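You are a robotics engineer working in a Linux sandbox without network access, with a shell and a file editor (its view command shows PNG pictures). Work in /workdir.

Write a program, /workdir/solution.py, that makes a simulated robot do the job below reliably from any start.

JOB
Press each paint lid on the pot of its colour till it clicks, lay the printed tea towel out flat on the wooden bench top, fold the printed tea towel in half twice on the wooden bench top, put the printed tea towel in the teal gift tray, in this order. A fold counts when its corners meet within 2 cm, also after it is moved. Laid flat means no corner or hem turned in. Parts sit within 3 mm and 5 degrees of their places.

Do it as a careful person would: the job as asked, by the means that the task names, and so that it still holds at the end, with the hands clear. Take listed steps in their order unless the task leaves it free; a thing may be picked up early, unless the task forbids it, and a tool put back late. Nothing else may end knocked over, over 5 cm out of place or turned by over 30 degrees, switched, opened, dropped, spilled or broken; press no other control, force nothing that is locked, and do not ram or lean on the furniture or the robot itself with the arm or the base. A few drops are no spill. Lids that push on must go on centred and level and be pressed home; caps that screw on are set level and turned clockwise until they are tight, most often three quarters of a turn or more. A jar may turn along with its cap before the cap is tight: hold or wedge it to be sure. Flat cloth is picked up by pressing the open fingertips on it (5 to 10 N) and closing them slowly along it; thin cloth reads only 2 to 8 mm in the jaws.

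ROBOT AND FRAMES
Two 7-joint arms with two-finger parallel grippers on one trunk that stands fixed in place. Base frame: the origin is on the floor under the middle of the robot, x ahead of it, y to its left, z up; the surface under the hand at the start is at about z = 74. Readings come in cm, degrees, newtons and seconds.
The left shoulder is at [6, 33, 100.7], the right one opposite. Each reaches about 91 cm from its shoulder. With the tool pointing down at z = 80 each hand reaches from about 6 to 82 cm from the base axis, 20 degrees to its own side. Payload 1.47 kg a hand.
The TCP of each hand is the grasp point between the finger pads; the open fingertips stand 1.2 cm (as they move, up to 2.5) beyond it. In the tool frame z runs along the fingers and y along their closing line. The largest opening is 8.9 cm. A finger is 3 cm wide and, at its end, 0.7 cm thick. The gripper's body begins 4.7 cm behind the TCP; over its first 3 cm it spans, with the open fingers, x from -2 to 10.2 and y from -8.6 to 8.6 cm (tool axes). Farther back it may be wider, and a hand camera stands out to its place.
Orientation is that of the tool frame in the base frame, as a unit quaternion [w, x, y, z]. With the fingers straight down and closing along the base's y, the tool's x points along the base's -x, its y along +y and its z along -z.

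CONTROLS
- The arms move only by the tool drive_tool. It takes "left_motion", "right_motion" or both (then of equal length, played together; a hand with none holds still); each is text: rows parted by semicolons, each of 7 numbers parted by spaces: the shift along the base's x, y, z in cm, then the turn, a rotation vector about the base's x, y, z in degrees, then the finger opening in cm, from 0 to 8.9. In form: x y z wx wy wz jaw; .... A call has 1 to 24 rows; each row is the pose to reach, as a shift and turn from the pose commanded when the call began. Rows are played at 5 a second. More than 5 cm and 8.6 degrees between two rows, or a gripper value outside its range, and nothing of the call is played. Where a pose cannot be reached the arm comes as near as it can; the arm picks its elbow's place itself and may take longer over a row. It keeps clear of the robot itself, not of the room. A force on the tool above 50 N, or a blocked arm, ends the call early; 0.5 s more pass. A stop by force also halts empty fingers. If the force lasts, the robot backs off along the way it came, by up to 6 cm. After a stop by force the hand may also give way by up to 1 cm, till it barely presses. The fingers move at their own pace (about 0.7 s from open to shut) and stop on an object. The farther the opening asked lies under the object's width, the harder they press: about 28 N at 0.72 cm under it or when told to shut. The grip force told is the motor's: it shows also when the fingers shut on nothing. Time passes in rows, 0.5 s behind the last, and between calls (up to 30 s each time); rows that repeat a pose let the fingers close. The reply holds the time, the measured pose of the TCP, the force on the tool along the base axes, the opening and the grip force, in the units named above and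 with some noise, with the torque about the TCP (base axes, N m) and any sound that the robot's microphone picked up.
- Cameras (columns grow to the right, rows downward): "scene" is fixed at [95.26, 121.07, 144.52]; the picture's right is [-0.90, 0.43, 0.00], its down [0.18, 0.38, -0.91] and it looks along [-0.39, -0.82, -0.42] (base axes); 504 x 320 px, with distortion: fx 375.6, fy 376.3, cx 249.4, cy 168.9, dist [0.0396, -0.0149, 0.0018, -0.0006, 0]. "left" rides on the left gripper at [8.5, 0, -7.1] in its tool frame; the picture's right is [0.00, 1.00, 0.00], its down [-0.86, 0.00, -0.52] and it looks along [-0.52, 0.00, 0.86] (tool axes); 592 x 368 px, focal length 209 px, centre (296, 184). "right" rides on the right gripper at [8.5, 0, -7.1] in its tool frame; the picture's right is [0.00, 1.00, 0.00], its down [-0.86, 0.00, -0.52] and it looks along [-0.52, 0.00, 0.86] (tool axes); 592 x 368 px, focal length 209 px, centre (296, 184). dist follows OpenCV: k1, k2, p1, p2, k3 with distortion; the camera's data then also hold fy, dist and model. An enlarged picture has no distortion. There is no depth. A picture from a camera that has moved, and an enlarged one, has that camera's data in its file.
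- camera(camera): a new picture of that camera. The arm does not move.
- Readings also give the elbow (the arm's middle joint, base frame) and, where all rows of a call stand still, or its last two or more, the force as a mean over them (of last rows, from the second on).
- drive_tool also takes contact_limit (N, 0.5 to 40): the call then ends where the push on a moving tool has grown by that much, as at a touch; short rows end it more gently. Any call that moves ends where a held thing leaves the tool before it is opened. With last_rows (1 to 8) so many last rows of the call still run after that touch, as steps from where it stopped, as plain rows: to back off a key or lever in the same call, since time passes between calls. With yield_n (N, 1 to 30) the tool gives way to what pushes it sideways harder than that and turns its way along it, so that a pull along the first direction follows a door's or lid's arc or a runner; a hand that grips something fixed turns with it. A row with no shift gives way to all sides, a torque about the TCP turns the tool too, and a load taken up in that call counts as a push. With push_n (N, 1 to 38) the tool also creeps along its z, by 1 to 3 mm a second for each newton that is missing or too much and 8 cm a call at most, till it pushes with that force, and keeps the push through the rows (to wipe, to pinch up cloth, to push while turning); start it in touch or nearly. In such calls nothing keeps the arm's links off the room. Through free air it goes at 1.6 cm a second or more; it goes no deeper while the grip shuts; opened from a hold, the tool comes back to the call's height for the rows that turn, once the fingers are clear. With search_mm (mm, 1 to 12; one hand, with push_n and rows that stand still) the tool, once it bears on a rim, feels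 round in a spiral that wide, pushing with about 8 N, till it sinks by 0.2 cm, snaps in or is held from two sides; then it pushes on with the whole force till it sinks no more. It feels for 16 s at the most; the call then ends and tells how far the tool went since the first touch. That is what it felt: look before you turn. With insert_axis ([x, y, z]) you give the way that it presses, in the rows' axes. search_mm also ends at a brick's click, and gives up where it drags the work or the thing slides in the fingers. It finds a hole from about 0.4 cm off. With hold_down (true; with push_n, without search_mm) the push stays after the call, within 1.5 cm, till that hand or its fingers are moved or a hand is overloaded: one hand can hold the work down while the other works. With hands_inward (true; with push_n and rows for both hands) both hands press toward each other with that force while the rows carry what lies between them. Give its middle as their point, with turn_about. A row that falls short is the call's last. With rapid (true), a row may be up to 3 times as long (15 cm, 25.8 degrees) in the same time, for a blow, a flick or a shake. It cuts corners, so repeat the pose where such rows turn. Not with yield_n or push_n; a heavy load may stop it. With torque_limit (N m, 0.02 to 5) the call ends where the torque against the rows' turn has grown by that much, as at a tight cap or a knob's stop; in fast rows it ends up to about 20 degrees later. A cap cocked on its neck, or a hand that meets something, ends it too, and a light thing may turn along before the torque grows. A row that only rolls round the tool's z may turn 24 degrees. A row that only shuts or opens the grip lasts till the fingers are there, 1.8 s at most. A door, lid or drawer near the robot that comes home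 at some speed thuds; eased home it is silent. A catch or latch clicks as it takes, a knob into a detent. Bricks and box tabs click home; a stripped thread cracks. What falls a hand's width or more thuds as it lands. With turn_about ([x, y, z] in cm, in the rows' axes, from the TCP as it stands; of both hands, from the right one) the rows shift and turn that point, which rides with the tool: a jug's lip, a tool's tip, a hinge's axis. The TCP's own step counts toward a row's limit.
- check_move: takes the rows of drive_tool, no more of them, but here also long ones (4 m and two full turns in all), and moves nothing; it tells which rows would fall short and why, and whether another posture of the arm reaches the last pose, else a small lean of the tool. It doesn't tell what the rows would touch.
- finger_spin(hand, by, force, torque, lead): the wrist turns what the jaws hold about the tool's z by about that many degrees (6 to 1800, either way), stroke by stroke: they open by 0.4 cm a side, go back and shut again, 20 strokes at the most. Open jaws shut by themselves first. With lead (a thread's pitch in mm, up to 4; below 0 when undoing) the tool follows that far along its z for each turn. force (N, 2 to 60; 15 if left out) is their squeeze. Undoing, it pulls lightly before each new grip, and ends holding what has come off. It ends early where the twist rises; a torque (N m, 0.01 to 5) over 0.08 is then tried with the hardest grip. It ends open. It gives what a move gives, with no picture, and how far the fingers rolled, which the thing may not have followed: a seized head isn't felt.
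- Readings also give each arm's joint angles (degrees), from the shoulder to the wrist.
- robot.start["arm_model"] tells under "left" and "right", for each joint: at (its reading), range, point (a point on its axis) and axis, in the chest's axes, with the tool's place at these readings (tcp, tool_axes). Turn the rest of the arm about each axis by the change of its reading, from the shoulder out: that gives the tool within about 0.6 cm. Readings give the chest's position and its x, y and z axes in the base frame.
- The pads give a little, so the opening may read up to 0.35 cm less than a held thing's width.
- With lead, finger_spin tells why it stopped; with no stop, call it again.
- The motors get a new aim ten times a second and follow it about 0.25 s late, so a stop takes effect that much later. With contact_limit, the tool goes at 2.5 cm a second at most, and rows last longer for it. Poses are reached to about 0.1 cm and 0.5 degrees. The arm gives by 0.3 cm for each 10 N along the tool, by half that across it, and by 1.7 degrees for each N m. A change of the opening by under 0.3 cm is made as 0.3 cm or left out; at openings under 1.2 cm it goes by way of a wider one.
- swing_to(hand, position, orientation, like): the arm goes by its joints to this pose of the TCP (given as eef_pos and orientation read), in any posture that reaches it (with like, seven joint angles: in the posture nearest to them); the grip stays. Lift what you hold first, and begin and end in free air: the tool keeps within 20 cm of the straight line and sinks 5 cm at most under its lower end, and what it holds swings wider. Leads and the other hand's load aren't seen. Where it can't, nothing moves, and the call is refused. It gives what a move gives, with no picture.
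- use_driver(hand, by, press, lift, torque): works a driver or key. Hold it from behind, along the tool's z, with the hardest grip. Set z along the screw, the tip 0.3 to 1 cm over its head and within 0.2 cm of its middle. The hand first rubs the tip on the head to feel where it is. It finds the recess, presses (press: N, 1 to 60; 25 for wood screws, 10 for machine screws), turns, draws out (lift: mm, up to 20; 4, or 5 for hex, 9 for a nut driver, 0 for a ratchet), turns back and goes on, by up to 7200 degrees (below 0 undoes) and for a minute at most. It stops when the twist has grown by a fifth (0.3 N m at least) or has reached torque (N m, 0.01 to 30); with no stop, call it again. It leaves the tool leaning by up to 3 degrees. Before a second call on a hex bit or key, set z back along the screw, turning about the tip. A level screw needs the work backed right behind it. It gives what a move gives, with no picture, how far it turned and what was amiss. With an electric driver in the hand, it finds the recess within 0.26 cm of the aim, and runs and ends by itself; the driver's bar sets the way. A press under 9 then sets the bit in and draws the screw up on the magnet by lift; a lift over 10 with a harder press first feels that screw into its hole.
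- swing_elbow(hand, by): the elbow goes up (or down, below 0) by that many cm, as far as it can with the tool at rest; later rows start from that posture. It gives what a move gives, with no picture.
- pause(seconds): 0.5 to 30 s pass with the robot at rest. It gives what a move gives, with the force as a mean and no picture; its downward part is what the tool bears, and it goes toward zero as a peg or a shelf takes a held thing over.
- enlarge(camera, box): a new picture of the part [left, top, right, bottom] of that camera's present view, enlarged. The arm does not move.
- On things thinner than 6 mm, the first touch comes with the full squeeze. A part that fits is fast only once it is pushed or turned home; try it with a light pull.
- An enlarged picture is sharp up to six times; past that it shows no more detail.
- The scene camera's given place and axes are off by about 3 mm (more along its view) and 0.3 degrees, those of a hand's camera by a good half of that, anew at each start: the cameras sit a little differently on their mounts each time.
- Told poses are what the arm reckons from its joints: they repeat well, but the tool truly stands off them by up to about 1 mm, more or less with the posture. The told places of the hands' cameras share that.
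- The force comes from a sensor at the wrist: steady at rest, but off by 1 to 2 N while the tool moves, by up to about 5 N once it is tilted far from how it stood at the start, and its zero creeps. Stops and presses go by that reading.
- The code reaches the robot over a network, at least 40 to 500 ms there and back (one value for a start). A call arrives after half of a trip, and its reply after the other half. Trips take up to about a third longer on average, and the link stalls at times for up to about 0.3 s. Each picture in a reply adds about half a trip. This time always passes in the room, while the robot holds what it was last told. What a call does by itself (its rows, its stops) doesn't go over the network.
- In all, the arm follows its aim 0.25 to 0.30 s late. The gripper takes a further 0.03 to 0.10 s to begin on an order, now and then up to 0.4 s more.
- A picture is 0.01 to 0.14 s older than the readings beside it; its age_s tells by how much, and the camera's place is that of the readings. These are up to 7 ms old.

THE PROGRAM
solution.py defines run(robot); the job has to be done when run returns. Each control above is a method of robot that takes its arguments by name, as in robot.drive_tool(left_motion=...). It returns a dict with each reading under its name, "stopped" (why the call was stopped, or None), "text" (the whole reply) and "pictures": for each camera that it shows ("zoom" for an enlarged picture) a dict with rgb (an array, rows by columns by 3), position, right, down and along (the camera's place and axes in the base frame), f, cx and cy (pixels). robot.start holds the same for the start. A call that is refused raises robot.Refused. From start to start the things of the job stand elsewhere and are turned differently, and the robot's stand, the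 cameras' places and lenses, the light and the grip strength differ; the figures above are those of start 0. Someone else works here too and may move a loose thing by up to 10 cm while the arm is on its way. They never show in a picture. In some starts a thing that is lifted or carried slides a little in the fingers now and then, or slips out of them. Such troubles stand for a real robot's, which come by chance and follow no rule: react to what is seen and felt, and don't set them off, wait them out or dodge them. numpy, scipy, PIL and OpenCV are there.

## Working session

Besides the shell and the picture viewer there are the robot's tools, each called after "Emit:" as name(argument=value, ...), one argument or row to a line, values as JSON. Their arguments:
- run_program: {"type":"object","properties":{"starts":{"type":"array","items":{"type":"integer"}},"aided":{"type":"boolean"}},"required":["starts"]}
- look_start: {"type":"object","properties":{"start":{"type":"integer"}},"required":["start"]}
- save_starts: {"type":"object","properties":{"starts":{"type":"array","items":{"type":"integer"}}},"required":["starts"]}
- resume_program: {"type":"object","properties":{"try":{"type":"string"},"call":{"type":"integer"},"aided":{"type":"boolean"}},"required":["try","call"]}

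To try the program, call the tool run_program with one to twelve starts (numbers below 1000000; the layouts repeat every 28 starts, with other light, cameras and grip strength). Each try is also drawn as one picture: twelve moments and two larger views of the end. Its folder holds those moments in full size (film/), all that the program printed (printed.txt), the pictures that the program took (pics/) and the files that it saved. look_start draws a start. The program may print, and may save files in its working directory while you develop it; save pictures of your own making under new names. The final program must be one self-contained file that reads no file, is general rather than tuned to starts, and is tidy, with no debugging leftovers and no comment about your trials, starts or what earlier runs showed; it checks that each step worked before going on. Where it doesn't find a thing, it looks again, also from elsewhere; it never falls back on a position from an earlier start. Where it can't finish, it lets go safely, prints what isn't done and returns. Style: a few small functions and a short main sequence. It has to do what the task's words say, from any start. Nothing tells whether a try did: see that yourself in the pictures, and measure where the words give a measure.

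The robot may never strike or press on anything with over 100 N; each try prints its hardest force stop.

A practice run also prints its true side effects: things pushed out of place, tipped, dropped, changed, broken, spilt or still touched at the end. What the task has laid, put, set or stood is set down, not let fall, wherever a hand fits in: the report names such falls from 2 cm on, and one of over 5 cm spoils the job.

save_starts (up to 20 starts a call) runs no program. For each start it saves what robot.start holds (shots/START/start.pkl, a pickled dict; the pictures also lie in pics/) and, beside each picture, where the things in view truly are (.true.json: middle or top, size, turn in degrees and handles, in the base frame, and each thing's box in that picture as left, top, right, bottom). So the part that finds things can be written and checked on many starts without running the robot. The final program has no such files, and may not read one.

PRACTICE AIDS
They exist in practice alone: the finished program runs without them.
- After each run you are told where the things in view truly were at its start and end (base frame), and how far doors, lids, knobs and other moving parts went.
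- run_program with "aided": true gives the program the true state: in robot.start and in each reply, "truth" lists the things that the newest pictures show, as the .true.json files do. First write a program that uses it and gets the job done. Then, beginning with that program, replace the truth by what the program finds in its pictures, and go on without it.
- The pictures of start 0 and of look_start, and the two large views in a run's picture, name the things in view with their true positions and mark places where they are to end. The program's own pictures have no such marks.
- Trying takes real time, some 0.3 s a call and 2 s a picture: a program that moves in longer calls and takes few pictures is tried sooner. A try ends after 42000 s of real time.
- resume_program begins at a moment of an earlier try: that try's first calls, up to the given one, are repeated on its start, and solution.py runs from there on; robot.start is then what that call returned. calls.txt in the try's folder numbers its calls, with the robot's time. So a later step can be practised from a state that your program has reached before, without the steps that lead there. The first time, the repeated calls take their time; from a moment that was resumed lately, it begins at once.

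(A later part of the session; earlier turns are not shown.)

Emit:
run_program(
  starts=[281,284,287,293,300,304,305,307,309,312,315,321],
  aided=true,
)

```text
start 281: the program ran to its end; ended at 356 s after 240 calls; force stops 0; side effects: none; picture: runs/034_start281/film.png
truly, at the start (base frame, cm): red paint lid middle [42.4, -52.3, 75.5], turned -168.0 degrees; yellow paint lid middle [56.9, -65.5, 74.6], turned -110.0 degrees; green paint lid middle [33.5, -46.1, 74.6], turned -35.0 degrees; blue paint lid middle [44.1, -61.1, 74.6], turned 162.0 degrees; orange paint lid middle [50.0, -47.0, 75.5], turned 10.0 degrees; black paint lid middle [43.1, -36.4, 74.6], turned -105.0 degrees; printed tea towel middle [77.2, 36.9, 76.0], its own corners [[81.7, 43.5, 74.1], [74.3, 42.7, 74.1], [78.6, 38.7, 74.8], [80.2, 42.9, 75.3]], 21% lying open; wooden bench top top [72.3, -12.8, 74.0], turned 90.0 degrees; towel tray top [44.8, 27.6, 74.4], turned -88.0 degrees; paint set middle [65.3, -48.8, 76.1], turned -90.0 degrees; lid board middle [46.3, -49.8, 74.4], turned -90.0 degrees; teal gift tray middle [44.8, 27.6, 75.7], turned -88.0 degrees
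truly, at the end (base frame, cm): red paint lid middle [42.4, -52.3, 75.5], turned -168.0 degrees; yellow paint lid middle [56.9, -65.5, 74.6], turned -110.0 degrees; green paint lid middle [33.5, -46.1, 74.6], turned -35.0 degrees; blue paint lid middle [44.1, -61.1, 74.6], turned 162.0 degrees; orange paint lid middle [50.0, -47.0, 75.5], turned 10.0 degrees; black paint lid middle [43.1, -36.4, 74.6], turned -105.0 degrees; printed tea towel middle [45.6, 29.7, 75.3], its own corners [[36.9, 16.5, 75.4], [37.1, 15.9, 75.2], [38.7, 15.8, 75.5], [43.0, 36.1, 74.9]], 25% lying open; wooden bench top top [72.3, -12.8, 74.0], turned 90.0 degrees; towel tray top [44.8, 27.6, 74.4], turned -88.0 degrees; teal gift tray middle [44.8, 27.6, 75.7], turned -88.0 degrees; lid board middle [46.3, -49.8, 74.4], turned -90.0 degrees; paint set middle [65.3, -48.8, 76.1], turned -90.0 degrees

start 284: the program ran to its end; ended at 369 s after 215 calls; force stops 0; side effects: none; picture: runs/034_start284/film.png
truly, at the start (base frame, cm): red paint lid middle [57.3, -68.1, 74.6], turned 81.0 degrees; yellow paint lid middle [45.7, -68.9, 74.6], turned -160.0 degrees; green paint lid middle [34.9, -58.0, 75.5], turned 90.0 degrees; blue paint lid middle [51.5, -39.7, 74.6], turned -115.0 degrees; orange paint lid middle [50.6, -51.9, 75.5], turned 167.0 degrees; black paint lid middle [41.9, -59.1, 75.5], turned -94.0 degrees; printed tea towel middle [67.7, 31.5, 76.0], its own corners [[72.5, 37.9, 74.1], [65.1, 37.4, 74.1], [69.2, 33.1, 74.7], [71.0, 37.3, 75.3]], 21% lying open; wooden bench top top [67.3, -17.8, 74.0], turned 90.0 degrees; towel tray top [40.8, 24.3, 74.4], turned -94.0 degrees; lid board middle [41.3, -54.8, 74.4], turned -90.0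 degrees; teal gift tray middle [40.8, 24.3, 75.7], turned -94.0 degrees
truly, at the end (base frame, cm): red paint lid middle [57.3, -68.1, 74.6], turned 81.0 degrees; yellow paint lid middle [45.7, -68.9, 74.6], turned -160.0 degrees; green paint lid middle [34.9, -58.0, 75.5], turned 90.0 degrees; blue paint lid middle [51.5, -39.7, 74.6], turned -115.0 degrees; orange paint lid middle [50.6, -51.9, 75.5], turned 167.0 degrees; black paint lid middle [41.9, -59.1, 75.5], turned -94.0 degrees; printed tea towel middle [39.9, 25.4, 74.9], its own corners [[33.3, 13.3, 74.9], [32.0, 14.9, 75.8], [32.0, 14.2, 75.9], [31.9, 13.1, 75.4]], 26% lying open; wooden bench top top [67.3, -17.8, 74.0], turned 90.0 degrees; towel tray top [40.8, 24.3, 74.4], turned -94.0 degrees; teal gift tray middle [40.8, 24.3, 75.7], turned -94.0 degrees; lid board middle [41.3, -54.8, 74.4], turned -90.0 degrees; paint set middle [60.3, -53.8, 76.1], turned -90.0 degrees

start 287: the program ran to its end; ended at 80 s after 33 calls; force stops 0; side effects: tea towel is still touched; picture: runs/034_start287/film.png
truly, at the start (base frame, cm): red paint lid middle [56.6, -78.6, 74.6], turned 113.0 degrees; yellow paint lid middle [36.4, -53.1, 74.6], turned 44.0 degrees; green paint lid middle [43.4, -80.9, 74.6], turned 101.0 degrees; blue paint lid middle [45.4, -61.9, 75.5], turned 69.0 degrees; orange paint lid middle [35.4, -60.8, 75.5], turned 28.0 degrees; black paint lid middle [30.9, -71.1, 75.1], turned 18.0 degrees; printed tea towel middle [69.6, 17.8, 76.0], its own corners [[73.3, 24.9, 74.1], [66.0, 23.2, 74.1], [70.7, 19.8, 74.8], [71.8, 24.1, 75.3]], 21% lying open; wooden bench top top [67.3, -27.8, 74.0], turned 90.0 degrees; towel tray top [42.1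, 11.2, 74.4], turned -91.0 degrees; teal gift tray middle [42.1, 11.2, 75.7], turned -91.0 degrees
truly, at the end (base frame, cm): red paint lid middle [56.6, -78.6, 74.6], turned 113.0 degrees; yellow paint lid middle [36.4, -53.1, 74.6], turned 44.0 degrees; green paint lid middle [43.4, -80.9, 74.6], turned 101.0 degrees; blue paint lid middle [45.4, -61.9, 75.5], turned 69.0 degrees; orange paint lid middle [35.4, -60.8, 75.5], turned 28.0 degrees; black paint lid middle [30.9, -71.1, 75.1], turned 18.0 degrees; printed tea towel middle [56.0, -35.9, 77.0], its own corners [[68.1, -50.8, 90.0], [59.3, -39.6, 74.2], [32.6, -22.7, 74.4], [43.8, -31.9, 74.9]], 25% lying open; wooden bench top top [67.3, -27.8, 74.0], turned 90.0 degrees; towel tray top [42.1, 11.2, 74.4], turned -91.0 degrees; paint set middle [60.3, -63.8, 76.1], turned -90.0 degrees; lid board middle [41.3, -64.8, 74.4], turned -90.0 degrees; teal gift tray middle [42.1, 11.2, 75.7], turned -91.0 degrees

start 293: the program ran to its end; ended at 416 s after 254 calls; force stops 0; side effects: none; picture: runs/034_start293/film.png
truly, at the start (base frame, cm): red paint lid middle [44.7, -54.8, 74.6], turned -45.0 degrees; yellow paint lid middle [22.2, -28.8, 74.6], turned -169.0 degrees; green paint lid middle [29.9, -46.0, 75.5], turned -41.0 degrees; blue paint lid middle [31.4, -27.4, 74.6], turned 94.0 degrees; orange paint lid middle [29.6, -53.0, 74.6], turned 85.0 degrees; black paint lid middle [32.6, -37.2, 75.5], turned -173.0 degrees; printed tea towel middle [63.6, 40.9, 76.0], its own corners [[66.8, 48.2, 74.1], [59.8, 46.1, 74.1], [64.6, 43.0, 74.8], [65.5, 47.3, 75.3]], 21% lying open; wooden bench top top [62.3, -2.8, 74.0], turned 90.0 degrees; towel tray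 top [36.1, 39.4, 74.4], turned -94.0 degrees; teal gift tray middle [36.1, 39.4, 75.7], turned -94.0 degrees; lid board middle [36.3, -39.8, 74.4], turned -90.0 degrees; paint set middle [55.3, -38.8, 76.1], turned -90.0 degrees
truly, at the end (base frame, cm): red paint lid middle [44.7, -54.8, 74.6], turned -45.0 degrees; yellow paint lid middle [22.2, -28.8, 74.6], turned -169.0 degrees; green paint lid middle [29.9, -46.0, 75.5], turned -41.0 degrees; blue paint lid middle [31.4, -27.4, 74.6], turned 94.0 degrees; orange paint lid middle [29.6, -53.0, 74.6], turned 85.0 degrees; black paint lid middle [32.6, -37.2, 75.5], turned -173.0 degrees; printed tea towel middle [36.3, 40.1, 74.9], its own corners [[29.6, 27.3, 75.5], [28.2, 28.2, 74.9], [29.9, 27.9, 75.5], [28.5, 28.3, 74.8]], 26% lying open; wooden bench top top [62.3, -2.8, 74.0], turned 90.0 degrees; towel tray top [36.1, 39.4, 74.4], turned -94.0 degrees; teal gift tray middle [36.1, 39.4, 75.7], turned -94.0 degrees; lid board middle [36.3, -39.8, 74.4], turned -90.0 degrees; paint set middle [55.3, -38.8, 76.1], turned -90.0 degrees

start 300: the program ran to its end; ended at 335 s after 222 calls; force stops 0; side effects: none; picture: runs/034_start300/film.png
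truly, at the start (base frame, cm): red paint lid middle [38.6, -46.7, 75.5], turned 157.0 degrees; yellow paint lid middle [27.2, -64.2, 74.6], turned 158.0 degrees; green paint lid middle [45.4, -44.8, 75.3], turned 11.0 degrees; blue paint lid middle [43.3, -54.0, 75.5], turned 9.0 degrees; orange paint lid middle [26.3, -47.2, 75.3], turned -168.0 degrees; black paint lid middle [23.5, -57.1, 74.6], turned -3.0 degrees; printed tea towel middle [62.5, 30.0, 76.0], its own corners [[67.8, 36.0, 74.1], [60.4, 36.1, 74.1], [64.1, 31.7, 74.8], [66.2, 35.6, 75.3]], 21% lying open; wooden bench top top [62.3, -12.8, 74.0], turned 90.0 degrees; towel tray top [34.6, 30.4, 74.4], turned -91.0 degrees; teal gift tray middle [34.6, 30.4, 75.7], turned -91.0 degrees; lid board middle [36.3, -49.8, 74.4], turned -90.0 degrees; paint set middle [55.3, -48.8, 76.1], turned -90.0 degrees
truly, at the end (base frame, cm): red paint lid middle [38.6, -46.7, 75.5], turned 157.0 degrees; yellow paint lid middle [27.2, -64.2, 74.6], turned 158.0 degrees; green paint lid middle [45.4, -44.8, 75.3], turned 11.0 degrees; blue paint lid middle [43.3, -54.0, 75.5], turned 9.0 degrees; orange paint lid middle [26.3, -47.2, 75.3], turned -168.0 degrees; black paint lid middle [23.5, -57.1, 74.6], turned -3.0 degrees; printed tea towel middle [36.0, 31.9, 75.2], its own corners [[27.1, 18.7, 74.8], [42.4, 24.2, 75.7], [41.5, 24.3, 76.2], [26.8, 19.8, 75.4]], 26% lying open; wooden bench top top [62.3, -12.8, 74.0], turned 90.0 degrees; towel tray top [34.6, 30.4, 74.4], turned -91.0 degrees; teal gift tray middle [34.6, 30.4, 75.7], turned -91.0 degrees; lid board middle [36.3, -49.8, 74.4], turned -90.0 degrees

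start 304: the program ran to its end; ended at 289 s after 181 calls; force stops 0; side effects: none; picture: runs/034_start304/film.png
truly, at the start (base frame, cm): red paint lid middle [43.4, -45.1, 75.5], turned -151.0 degrees; yellow paint lid middle [27.1, -66.1, 74.6], turned 152.0 degrees; green paint lid middle [30.4, -48.9, 75.5], turned 130.0 degrees; blue paint lid middle [49.6, -63.5, 74.6], turned -60.0 degrees; orange paint lid middle [27.2, -42.2, 75.1], turned -1.0 degrees; black paint lid middle [36.3, -62.8, 74.6], turned -109.0 degrees; printed tea towel middle [63.2, 34.3, 76.0], its own corners [[67.9, 40.7, 74.1], [60.5, 40.2, 74.1], [64.6, 36.0, 74.8], [66.4, 40.2, 75.3]], 21% lying open; wooden bench top top [62.3, -12.8, 74.0], turned 90.0 degrees; towel tray top [35.1, 28.4, 74.4], turned -92.0 degrees; paint set middle [55.3, -48.8, 76.1], turned -90.0 degrees; teal gift tray middle [35.1, 28.4, 75.7], turned -92.0 degrees; lid board middle [37.6, -48.7, 74.4], turned -86.0 degrees
truly, at the end (base frame, cm): red paint lid middle [43.4, -45.1, 75.5], turned -151.0 degrees; yellow paint lid middle [27.1, -66.1, 74.6], turned 152.0 degrees; green paint lid middle [30.4, -48.9, 75.5], turned 130.0 degrees; blue paint lid middle [49.6, -63.5, 74.6], turned -60.0 degrees; orange paint lid middle [27.2, -42.2, 75.1], turned -1.0 degrees; black paint lid middle [36.3, -62.8, 74.6], turned -109.0 degrees; printed tea towel middle [45.4, -5.5, 74.5], its own corners [[57.1, -13.9, 74.9], [58.0, -11.5, 74.8], [58.4, -12.4, 74.6], [56.6, -13.3, 74.8]], 26% lying open; wooden bench top top [62.3, -12.8, 74.0], turned 90.0 degrees; towel tray top [35.1, 28.4, 74.4], turned -92.0 degrees; teal gift tray middle [35.1, 28.4, 75.7], turned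 -92.0 degrees; paint set middle [55.3, -48.8, 76.1], turned -90.0 degrees; lid board middle [37.6, -48.7, 74.4], turned -86.0 degrees

start 305: the program ran to its end; ended at 269 s after 174 calls; force stops 0; side effects: none; picture: runs/034_start305/film.png
truly, at the start (base frame, cm): red paint lid middle [54.8, -43.3, 75.5], turned -3.0 degrees; yellow paint lid middle [40.5, -25.8, 74.6], turned -162.0 degrees; green paint lid middle [47.1, -43.0, 75.5], turned 147.0 degrees; blue paint lid middle [49.2, -54.5, 74.6], turned -170.0 degrees; orange paint lid middle [41.4, -56.8, 74.6], turned 84.0 degrees; black paint lid middle [40.8, -46.7, 75.3], turned 82.0 degrees; printed tea towel middle [76.2, 46.7, 76.0], its own corners [[81.1, 53.1, 74.1], [73.6, 52.7, 74.1], [77.7, 48.5, 74.8], [79.5, 52.5, 75.3]], 21% lying open; wooden bench top top [72.3, -2.8, 74.0], turned 90.0 degrees; towel tray top [44.9, 37.5, 74.4], turned -88.0 degrees; teal gift tray middle [44.9, 37.5, 75.7], turned -88.0 degrees; lid board middle [46.3, -39.8, 74.4], turned -90.0 degrees; paint set middle [65.3, -38.8, 76.1], turned -90.0 degrees
truly, at the end (base frame, cm): red paint lid middle [54.8, -43.3, 75.5], turned -3.0 degrees; yellow paint lid middle [40.5, -25.8, 74.6], turned -162.0 degrees; green paint lid middle [47.1, -43.0, 75.5], turned 147.0 degrees; blue paint lid middle [49.2, -54.5, 74.6], turned -170.0 degrees; orange paint lid middle [41.4, -56.8, 74.6], turned 84.0 degrees; black paint lid middle [40.8, -46.7, 75.3], turned 82.0 degrees; printed tea towel middle [47.4, 34.7, 75.6], its own corners [[39.0, 24.7, 74.9], [39.0, 24.6, 75.1], [37.7, 26.0, 74.9], [38.8, 26.5, 75.2]], 24% lying open; wooden bench top top [72.3, -2.8, 74.0],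 turned 90.0 degrees; towel tray top [44.9, 37.5, 74.4], turned -88.0 degrees; teal gift tray middle [44.9, 37.5, 75.7], turned -88.0 degrees; lid board middle [46.3, -39.8, 74.4], turned -90.0 degrees; paint set middle [65.3, -38.8, 76.1], turned -90.0 degrees

start 307: the program ran to its end; ended at 324 s after 198 calls; force stops 0; side effects: none; picture: runs/034_start307/film.png
truly, at the start (base frame, cm): red paint lid middle [34.8, -36.2, 74.6], turned -83.0 degrees; yellow paint lid middle [43.3, -57.4, 75.2], turned -153.0 degrees; green paint lid middle [36.7, -56.8, 75.1], turned 102.0 degrees; blue paint lid middle [52.8, -54.6, 75.5], turned 87.0 degrees; orange paint lid middle [52.1, -45.6, 75.5], turned 80.0 degrees; black paint lid middle [66.6, -63.4, 74.6], turned 56.0 degrees; printed tea towel middle [75.0, 35.4, 76.0], its own corners [[80.6, 41.1, 74.1], [73.2, 41.6, 74.1], [76.7, 36.9, 74.8], [79.0, 40.8, 75.2]], 21% lying open; wooden bench top top [72.3, -12.8, 74.0], turned 90.0 degrees; towel tray top [45.1, 26.6, 74.4], turned -93.0 degrees; teal gift tray middle [45.1, 26.6, 75.7], turned -93.0 degrees; lid board middle [46.3, -49.8, 74.4], turned -90.0 degrees
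truly, at the end (base frame, cm): red paint lid middle [34.8, -36.2, 74.6], turned -83.0 degrees; yellow paint lid middle [43.3, -57.4, 75.2], turned -153.0 degrees; green paint lid middle [36.7, -56.8, 75.1], turned 102.0 degrees; blue paint lid middle [52.8, -54.6, 75.5], turned 87.0 degrees; orange paint lid middle [52.1, -45.6, 75.5], turned 80.0 degrees; printed tea towel middle [45.4, 28.9, 75.2], its own corners [[34.3, 18.1, 74.5], [36.5, 16.5, 74.5], [45.9, 33.7, 74.5], [36.0, 19.9, 76.2]], 27% lying open; towel tray top [45.1, 26.6, 74.4], turned -93.0 degrees; teal gift tray middle [45.1, 26.6, 75.7], turned -93.0 degrees; lid board middle [46.3, -49.8, 74.4], turned -90.0 degrees; paint set middle [65.3, -48.8, 76.1], turned -90.0 degrees

start 309: the program ran to its end; ended at 375 s after 176 calls; force stops 0; side effects: none; picture: runs/034_start309/film.png
truly, at the start (base frame, cm): red paint lid middle [42.4, -52.3, 75.5], turned -168.0 degrees; yellow paint lid middle [56.9, -65.4, 74.6], turned -110.0 degrees; green paint lid middle [33.5, -46.1, 74.6], turned -35.0 degrees; blue paint lid middle [44.1, -61.1, 74.6], turned 162.0 degrees; orange paint lid middle [50.0, -47.0, 75.5], turned 10.0 degrees; black paint lid middle [43.1, -36.4, 74.6], turned -105.0 degrees; printed tea towel middle [77.2, 37.0, 76.0], its own corners [[81.7, 43.6, 74.1], [74.3, 42.7, 74.1], [78.6, 38.8, 74.8], [80.2, 42.9, 75.3]], 21% lying open; wooden bench top top [72.3, -12.8, 74.0], turned 90.0 degrees; towel tray top [44.8, 27.6, 74.4], turned -88.0 degrees; teal gift tray middle [44.8, 27.6, 75.7], turned -88.0 degrees
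truly, at the end (base frame, cm): red paint lid middle [42.4, -52.3, 75.5], turned -168.0 degrees; yellow paint lid middle [56.9, -65.4, 74.6], turned -110.0 degrees; green paint lid middle [33.5, -46.1, 74.6], turned -35.0 degrees; blue paint lid middle [44.1, -61.1, 74.6], turned 162.0 degrees; orange paint lid middle [50.0, -47.0, 75.5], turned 10.0 degrees; black paint lid middle [42.6, -37.3, 74.6], turned -87.0 degrees; printed tea towel middle [59.8, -10.4, 74.2], its own corners [[84.4, 6.4, 74.9], [81.4, -26.9, 74.2], [35.0, -26.7, 74.1], [37.2, 7.8, 74.1]], 94% lying open; wooden bench top top [72.3, -12.8, 74.0], turned 90.0 degrees; towel tray top [44.8, 27.6, 74.4], turned -88.0 degrees; teal gift tray middle [44.8, 27.6, 75.7], turned -88.0 degrees

start 312: the program ran to its end; ended at 283 s after 192 calls; force stops 0; side effects: none; picture: runs/034_start312/film.png
truly, at the start (base frame, cm): red paint lid middle [57.3, -68.1, 74.6], turned 81.0 degrees; yellow paint lid middle [45.7, -68.9, 74.6], turned -160.0 degrees; green paint lid middle [34.9, -58.0, 75.5], turned 90.0 degrees; blue paint lid middle [51.5, -39.7, 74.6], turned -115.0 degrees; orange paint lid middle [50.6, -51.9, 75.5], turned 167.0 degrees; black paint lid middle [41.9, -59.1, 75.5], turned -93.0 degrees; printed tea towel middle [67.7, 31.5, 76.0], its own corners [[72.5, 37.9, 74.1], [65.1, 37.4, 74.1], [69.1, 33.1, 74.7], [71.0, 37.3, 75.3]], 21% lying open; wooden bench top top [67.3, -17.8, 74.0], turned 90.0 degrees; towel tray top [40.8, 24.3, 74.4], turned -94.0 degrees; teal gift tray middle [40.8, 24.3, 75.7], turned -94.0 degrees; lid board middle [41.3, -54.8, 74.4], turned -90.0 degrees
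truly, at the end (base frame, cm): red paint lid middle [57.3, -68.1, 74.6], turned 81.0 degrees; yellow paint lid middle [45.7, -68.9, 74.6], turned -160.0 degrees; green paint lid middle [34.9, -58.0, 75.5], turned 90.0 degrees; blue paint lid middle [51.5, -39.7, 74.6], turned -115.0 degrees; orange paint lid middle [50.6, -51.9, 75.5], turned 167.0 degrees; black paint lid middle [41.9, -59.1, 75.5], turned -93.0 degrees; printed tea towel middle [44.6, 23.2, 75.7], its own corners [[55.2, 9.1, 74.5], [52.0, 33.1, 74.5], [31.4, 12.8, 74.9], [32.5, 15.3, 74.5]], 31% lying open; wooden bench top top [67.3, -17.8, 74.0], turned 90.0 degrees; towel tray top [40.6, 24.3, 74.4], turned -94.0 degrees; teal gift tray middle [40.6, 24.3, 75.7], turned -94.0 degrees; lid board middle [41.3, -54.8, 74.4], turned -90.0 degrees; paint set middle [60.3, -53.8, 76.1], turned -90.0 degrees

start 315: the program ran to its end; ended at 332 s after 170 calls; force stops 0; side effects: none; picture: runs/034_start315/film.png
truly, at the start (base frame, cm): red paint lid middle [56.6, -78.6, 74.6], turned 113.0 degrees; yellow paint lid middle [36.3, -53.1, 74.6], turned 44.0 degrees; green paint lid middle [43.4, -80.9, 74.6], turned 101.0 degrees; blue paint lid middle [45.4, -61.9, 75.5], turned 69.0 degrees; orange paint lid middle [35.4, -60.8, 75.5], turned 28.0 degrees; black paint lid middle [30.8, -71.1, 75.1], turned 17.0 degrees; printed tea towel middle [69.6, 17.8, 76.0], its own corners [[73.3, 24.8, 74.1], [66.1, 23.2, 74.1], [70.7, 19.8, 74.8], [71.8, 24.1, 75.3]], 21% lying open; wooden bench top top [67.3, -27.8, 74.0], turned 90.0 degrees; towel tray top [42.1, 11.2, 74.4], turned -91.0 degrees; teal gift tray middle [42.1, 11.2, 75.7], turned -91.0 degrees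; lid board middle [41.3, -64.8, 74.4], turned -90.0 degrees
truly, at the end (base frame, cm): red paint lid middle [56.6, -78.6, 74.6], turned 113.0 degrees; yellow paint lid middle [36.3, -53.1, 74.6], turned 44.0 degrees; green paint lid middle [43.4, -80.9, 74.6], turned 101.0 degrees; blue paint lid middle [45.4, -61.9, 75.5], turned 69.0 degrees; orange paint lid middle [35.4, -60.8, 75.5], turned 28.0 degrees; black paint lid middle [30.8, -71.1, 75.1], turned 17.0 degrees; printed tea towel middle [43.7, 13.0, 75.0], its own corners [[35.6, -0.6, 75.1], [53.0, 17.3, 74.5], [36.0, -0.3, 75.1], [35.5, 0.6, 75.4]], 26% lying open; wooden bench top top [67.3, -27.8, 74.0], turned 90.0 degrees; towel tray top [42.1, 11.2, 74.4], turned -91.0 degrees; teal gift tray middle [42.1, 11.2, 75.7], turned -91.0 degrees; lid board middle [41.3, -64.8, 74.4], turned -90.0 degrees; paint set middle [60.3, -63.8, 76.1], turned -90.0 degrees

start 321: the program ran to its end; ended at 61 s after 32 calls; force stops 0; side effects: tea towel is still touched; picture: runs/034_start321/film.png
truly, at the start (base frame, cm): red paint lid middle [44.7, -54.8, 74.6], turned -45.0 degrees; yellow paint lid middle [22.2, -28.8, 74.6], turned -169.0 degrees; green paint lid middle [29.9, -46.0, 75.5], turned -41.0 degrees; blue paint lid middle [31.4, -27.4, 74.6], turned 94.0 degrees; orange paint lid middle [29.6, -53.0, 74.6], turned 85.0 degrees; black paint lid middle [32.6, -37.2, 75.5], turned -173.0 degrees; printed tea towel middle [63.6, 40.9, 76.0], its own corners [[66.8, 48.2, 74.1], [59.8, 46.1, 74.1], [64.6, 43.0, 74.8], [65.5, 47.3, 75.3]], 21% lying open; wooden bench top top [62.3, -2.8, 74.0], turned 90.0 degrees; towel tray top [36.1, 39.4, 74.4],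 turned -94.0 degrees; lid board middle [36.3, -39.8, 74.4], turned -90.0 degrees; paint set middle [55.3, -38.8, 76.1], turned -90.0 degrees; teal gift tray middle [36.1, 39.4, 75.7], turned -94.0 degrees
truly, at the end (base frame, cm): red paint lid middle [44.7, -54.8, 74.6], turned -45.0 degrees; yellow paint lid middle [22.2, -28.8, 74.6], turned -169.0 degrees; green paint lid middle [29.9, -46.0, 75.5], turned -41.0 degrees; blue paint lid middle [31.4, -27.4, 74.6], turned 94.0 degrees; black paint lid middle [32.6, -37.2, 75.5], turned -173.0 degrees; printed tea towel middle [52.2, 12.9, 81.4], its own corners [[44.4, 8.5, 87.8], [47.4, 0.2, 75.4], [50.0, 15.8, 81.0], [47.8, 20.3, 75.8]], 22% lying open; wooden bench top top [62.3, -2.8, 74.0], turned 90.0 degrees; towel tray top [36.1, 39.4, 74.4], turned -94.0 degrees; teal gift tray middle [36.1, 39.4, 75.7], turned -94.0 degrees
```

```bash
cd /workdir && for s in 281 284 287 293 300 304 305 307 309 312 315 321; do echo "== $s"; grep -E "^(VIEW_flat|SETBACK|BEHIND|LAID|END |.*Error)" runs/034_start$s/log.txt | sed -E 's/\[\(\[.*//; s/^(VIEW_flat.*) TW.*open/\1 open/' | cut -c1-170; done
```

```text
== 281
VIEW_flat 0 False None 0.22 open 0.21 top 6.3 
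VIEW_flat 1 False 90 0.89 open 0.86 top 2.7 
VIEW_flat 2 True 90 1.05 open 1.0 top 1.7 
VIEW_flat 3 True 90 1.05 open 0.99 top 1.6 
LAID TW (61.6 -28.3 1.9) (58.5 5.5 1.4) (60.2 6.0 1.1) (62.2 -28.7 1.2) xy 34.8 xyz 34.8 open 0.51 top 1.9
BEHIND 0.09
BEHIND 0.0
LAID TW (61.5 -13.2 0.5) (61.3 -13.9 0.4) (61.0 -12.4 1.0) (61.4 -13.5 0.4) xy 1.5 xyz 1.6 open 0.26 top 2.7
BEHIND 0.18
BEHIND 0.11
BEHIND 0.0
LAID TW (36.9 16.5 1.4) (37.1 15.9 1.2) (38.7 15.8 1.5) (43.0 36.1 0.9) xy 21.0 xyz 21.0 open 0.25 top 4.3
END TW (36.9 16.5 1.4) (37.1 15.9 1.2) (38.7 15.8 1.5) (43.0 36.1 0.9) xy 21.0 xyz 21.0 open 0.25 top 4.3
== 284
VIEW_flat 0 False None 0.36 open 0.21 top 6.4 
VIEW_flat 1 False 90 1.03 open 0.96 top 1.8 
VIEW_flat 2 True 90 1.08 open 0.99 top 1.7 
LAID TW (59.7 -32.6 0.8) (55.9 2.0 0.3) (54.8 2.0 0.4) (58.6 -32.2 2.3) xy 34.9 xyz 34.9 open 0.5 top 2.3
BEHIND 0.19
BEHIND 0.0
LAID TW (57.7 -12.4 0.6) (55.4 -11.9 1.1) (56.6 -12.4 1.2) (57.3 -12.6 1.3) xy 2.4 xyz 2.4 open 0.26 top 3.0
BEHIND 0.41
BEHIND 0.21
BEHIND 0.0
LAID TW (33.3 13.3 0.9) (32.0 14.9 1.8) (32.0 14.2 1.9) (31.9 13.1 1.4) xy 2.1 xyz 2.2 open 0.26 top 3.6
END TW (33.3 13.3 0.9) (32.0 14.9 1.8) (32.0 14.2 1.9) (31.9 13.1 1.4) xy 2.1 xyz 2.2 open 0.26 top 3.6
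== 287
VIEW_flat 0 False None 0.23 open 0.21 top 6.3 []
== 293
VIEW_flat 0 False None 0.22 open 0.21 top 6.3 []
VIEW_flat 1 False 90 0.78 open 0.73 top 3.3 
SETBACK stopped in row 1 (right hand): the held thing left the tool; the commanded pose is now the measured one ['pull_taut', 'carry']
VIEW_flat 0 False None 0.34 open 0.3 top 6.6 
VIEW_flat 1 True 90 1.04 open 0.99 top 1.3 
VIEW_flat 2 True 90 1.04 open 0.99 top 1.7 
LAID TW (57.0 -17.7 2.0) (55.7 17.3 1.8) (57.3 16.7 0.1) (57.4 -17.5 1.2) xy 35.0 xyz 35.0 open 0.51 top 2.0
BEHIND 0.0
LAID TW (57.9 -13.0 0.9) (56.7 -14.0 0.3) (57.0 -11.2 0.7) (57.6 -13.0 0.5) xy 2.8 xyz 2.8 open 0.27 top 2.7
BEHIND 0.2
BEHIND 0.0
LAID TW (29.6 27.3 1.5) (28.2 28.2 0.9) (29.9 27.9 1.5) (28.5 28.3 0.8) xy 1.7 xyz 1.8 open 0.26 top 3.0
END TW (29.6 27.3 1.5) (28.2 28.2 0.9) (29.9 27.9 1.5) (28.5 28.3 0.8) xy 1.7 xyz 1.8 open 0.26 top 3.0
== 300
VIEW_flat 0 False None 0.23 open 0.21 top 6.3 
SETBACK the fingers did not get the corner ['take_ear']
VIEW_flat 0 False None 0.28 open 0.29 top 5.1 []
VIEW_flat 1 False 90 0.9 open 0.86 top 2.1 
VIEW_flat 2 True 90 1.06 open 1.0 top 1.6 
LAID TW (58.5 -27.2 1.1) (56.4 7.7 1.2) (56.2 6.7 1.4) (57.5 -26.8 0.3) xy 35.0 xyz 35.0 open 0.5 top 1.8
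BEHIND 0.0
LAID TW (57.6 -15.0 0.4) (58.0 -13.1 0.8) (57.9 -13.4 0.4) (56.3 -15.1 0.3) xy 2.6 xyz 2.7 open 0.26 top 2.8
BEHIND 0.0
BEHIND 0.0
LAID TW (27.1 18.7 0.8) (42.4 24.2 1.7) (41.5 24.3 2.2) (26.8 19.8 1.4) xy 16.3 xyz 16.3 open 0.26 top 4.4
END TW (27.1 18.7 0.8) (42.4 24.2 1.7) (41.5 24.3 2.2) (26.8 19.8 1.4) xy 16.3 xyz 16.3 open 0.26 top 4.4
== 304
VIEW_flat 0 False None 0.36 open 0.21 top 6.3 
SETBACK stopped in row 12 (right hand): the held thing left the tool; the commanded pose is now the measured one ['take_ear', 'carry']
VIEW_flat 0 False None 0.33 open 0.27 top 6.1 []
VIEW_flat 1 True 90 1.03 open 0.98 top 1.3 
VIEW_flat 2 True 90 1.06 open 1.0 top 1.7 
LAID TW (58.9 -28.5 1.3) (55.6 6.3 1.1) (55.8 5.8 1.1) (58.5 -27.4 1.3) xy 35.0 xyz 35.0 open 0.5 top 1.8
BEHIND 0.0
LAID TW (58.3 -13.8 0.7) (58.9 -11.2 0.9) (59.3 -12.2 0.7) (57.6 -13.0 0.9) xy 2.7 xyz 2.7 open 0.27 top 2.6
SETBACK stopped in row 5 (right hand): the held thing left the tool; the commanded pose is now the measured one ['finish', 'put_in_tray', 'take_edge', 'close_on', 'carry'
== 305
VIEW_flat 0 False None 0.32 open 0.21 top 6.3 
VIEW_flat 1 False 90 1.02 open 0.97 top 2.9 
VIEW_flat 2 True 90 1.06 open 1.0 top 1.7 
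LAID TW (61.4 -19.9 1.5) (61.0 15.1 0.8) (60.7 14.9 0.9) (61.0 -19.6 1.6) xy 35.0 xyz 35.0 open 0.5 top 1.7
BEHIND 0.0
LAID TW (62.1 -14.1 0.6) (61.3 -12.8 0.9) (61.3 -14.3 1.0) (61.5 -13.6 0.6) xy 1.5 xyz 1.6 open 0.26 top 2.8
BEHIND 0.0
LAID TW (39.0 24.7 0.9) (39.0 24.6 1.1) (37.7 26.0 0.9) (38.8 26.5 1.2) xy 1.9 xyz 1.9 open 0.24 top 4.4
END TW (39.0 24.7 0.9) (39.0 24.6 1.1) (37.7 26.0 0.9) (38.8 26.5 1.2) xy 1.9 xyz 1.9 open 0.24 top 4.4
== 307
VIEW_flat 0 False None 0.25 open 0.21 top 6.3 
SETBACK the fingers did not get the corner ['take_ear']
VIEW_flat 0 False None 0.26 open 0.26 top 5.3 
VIEW_flat 1 True 90 1.06 open 1.0 top 1.2 
VIEW_flat 2 True 90 1.06 open 0.99 top 1.3 
LAID TW (60.0 3.7 2.6) (63.8 -28.8 1.1) (64.2 -29.7 0.4) (60.4 4.4 0.1) xy 34.3 xyz 34.3 open 0.5 top 2.6
BEHIND 0.0
LAID TW (64.6 -11.2 0.8) (63.9 -11.7 0.5) (63.9 -11.8 0.4) (61.6 -10.6 2.2) xy 3.1 xyz 3.4 open 0.27 top 3.7
BEHIND 0.0
LAID TW (34.3 18.1 0.5) (36.5 16.5 0.5) (45.9 33.7 0.5) (36.0 19.9 2.2) xy 19.6 xyz 19.6 open 0.27 top 4.0
END TW (34.3 18.1 0.5) (36.5 16.5 0.5) (45.9 33.7 0.5) (36.0 19.9 2.2) xy 19.6 xyz 19.6 open 0.27 top 4.0
== 309
VIEW_flat 0 False None 0.29 open 0.21 top 6.3 
SETBACK the fingers did not get the corner ['take_ear']
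VIEW_flat 0 False None 0.3 open 0.29 top 4.0 []
SETBACK the fingers did not get the corner ['take_ear']
VIEW_flat 0 False None 0.29 open 0.3 top 4.5 []
SETBACK the fingers did not get the corner ['take_ear']
VIEW_flat 0 False None 0.3 open 0.31 top 4.7 []
VIEW_flat 1 False 90 1.0 open 0.94 top 2.6 
    raise TimeoutError("late")
TimeoutError: late
== 312
VIEW_flat 0 False None 0.35 open 0.21 top 6.4 
VIEW_flat 1 False 90 1.0 open 0.94 top 2.9 
VIEW_flat 2 True 90 1.06 open 1.0 top 1.7 
LAID TW (58.2 -32.4 0.4) (56.5 2.3 0.4) (56.1 1.8 1.7) (57.7 -32.0 0.5) xy 34.7 xyz 34.7 open 0.5 top 2.2
BEHIND 0.09
BEHIND 0.03
LAID TW (56.7 -14.0 0.1) (42.8 3.0 3.1) (58.4 -13.8 1.0) (56.3 -13.6 0.3) xy 22.9 xyz 23.0 open 0.27 top 3.6
BEHIND 0.0
LAID TW (55.2 9.1 0.5) (52.0 33.1 0.5) (31.4 12.8 0.9) (32.5 15.3 0.5) xy 28.9 xyz 28.9 open 0.31 top 5.5
END TW (55.2 9.1 0.5) (52.0 33.1 0.5) (31.4 12.8 0.9) (32.5 15.3 0.5) xy 28.9 xyz 28.9 open 0.31 top 5.5
== 315
VIEW_flat 0 False None 0.22 open 0.21 top 6.3 []
VIEW_flat 1 False 90 0.97 open 0.93 top 2.6 
VIEW_flat 2 True 90 1.05 open 1.0 top 1.6 
LAID TW (60.4 -44.6 0.3) (54.4 -10.4 1.0) (54.0 -11.1 1.6) (59.3 -44.7 0.5) xy 34.7 xyz 34.7 open 0.51 top 1.6
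BEHIND 0.0
LAID TW (59.7 -26.9 0.4) (59.8 -24.1 1.2) (59.1 -25.9 0.4) (58.6 -26.8 0.6) xy 3.0 xyz 3.0 open 0.27 top 2.8
BEHIND 0.0
LAID TW (35.6 -0.6 1.1) (53.0 17.3 0.5) (36.0 -0.3 1.1) (35.5 0.6 1.4) xy 25.0 xyz 25.0 open 0.26 top 3.5
END TW (35.6 -0.6 1.1) (53.0 17.3 0.5) (36.0 -0.3 1.1) (35.5 0.6 1.4) xy 25.0 xyz 25.0 open 0.26 top 3.5
== 321
VIEW_flat 0 False None 0.22 open 0.21 top 6.3 []
SETBACK a hand fell short ['take_diagonal', 'trail', 'carry']
```

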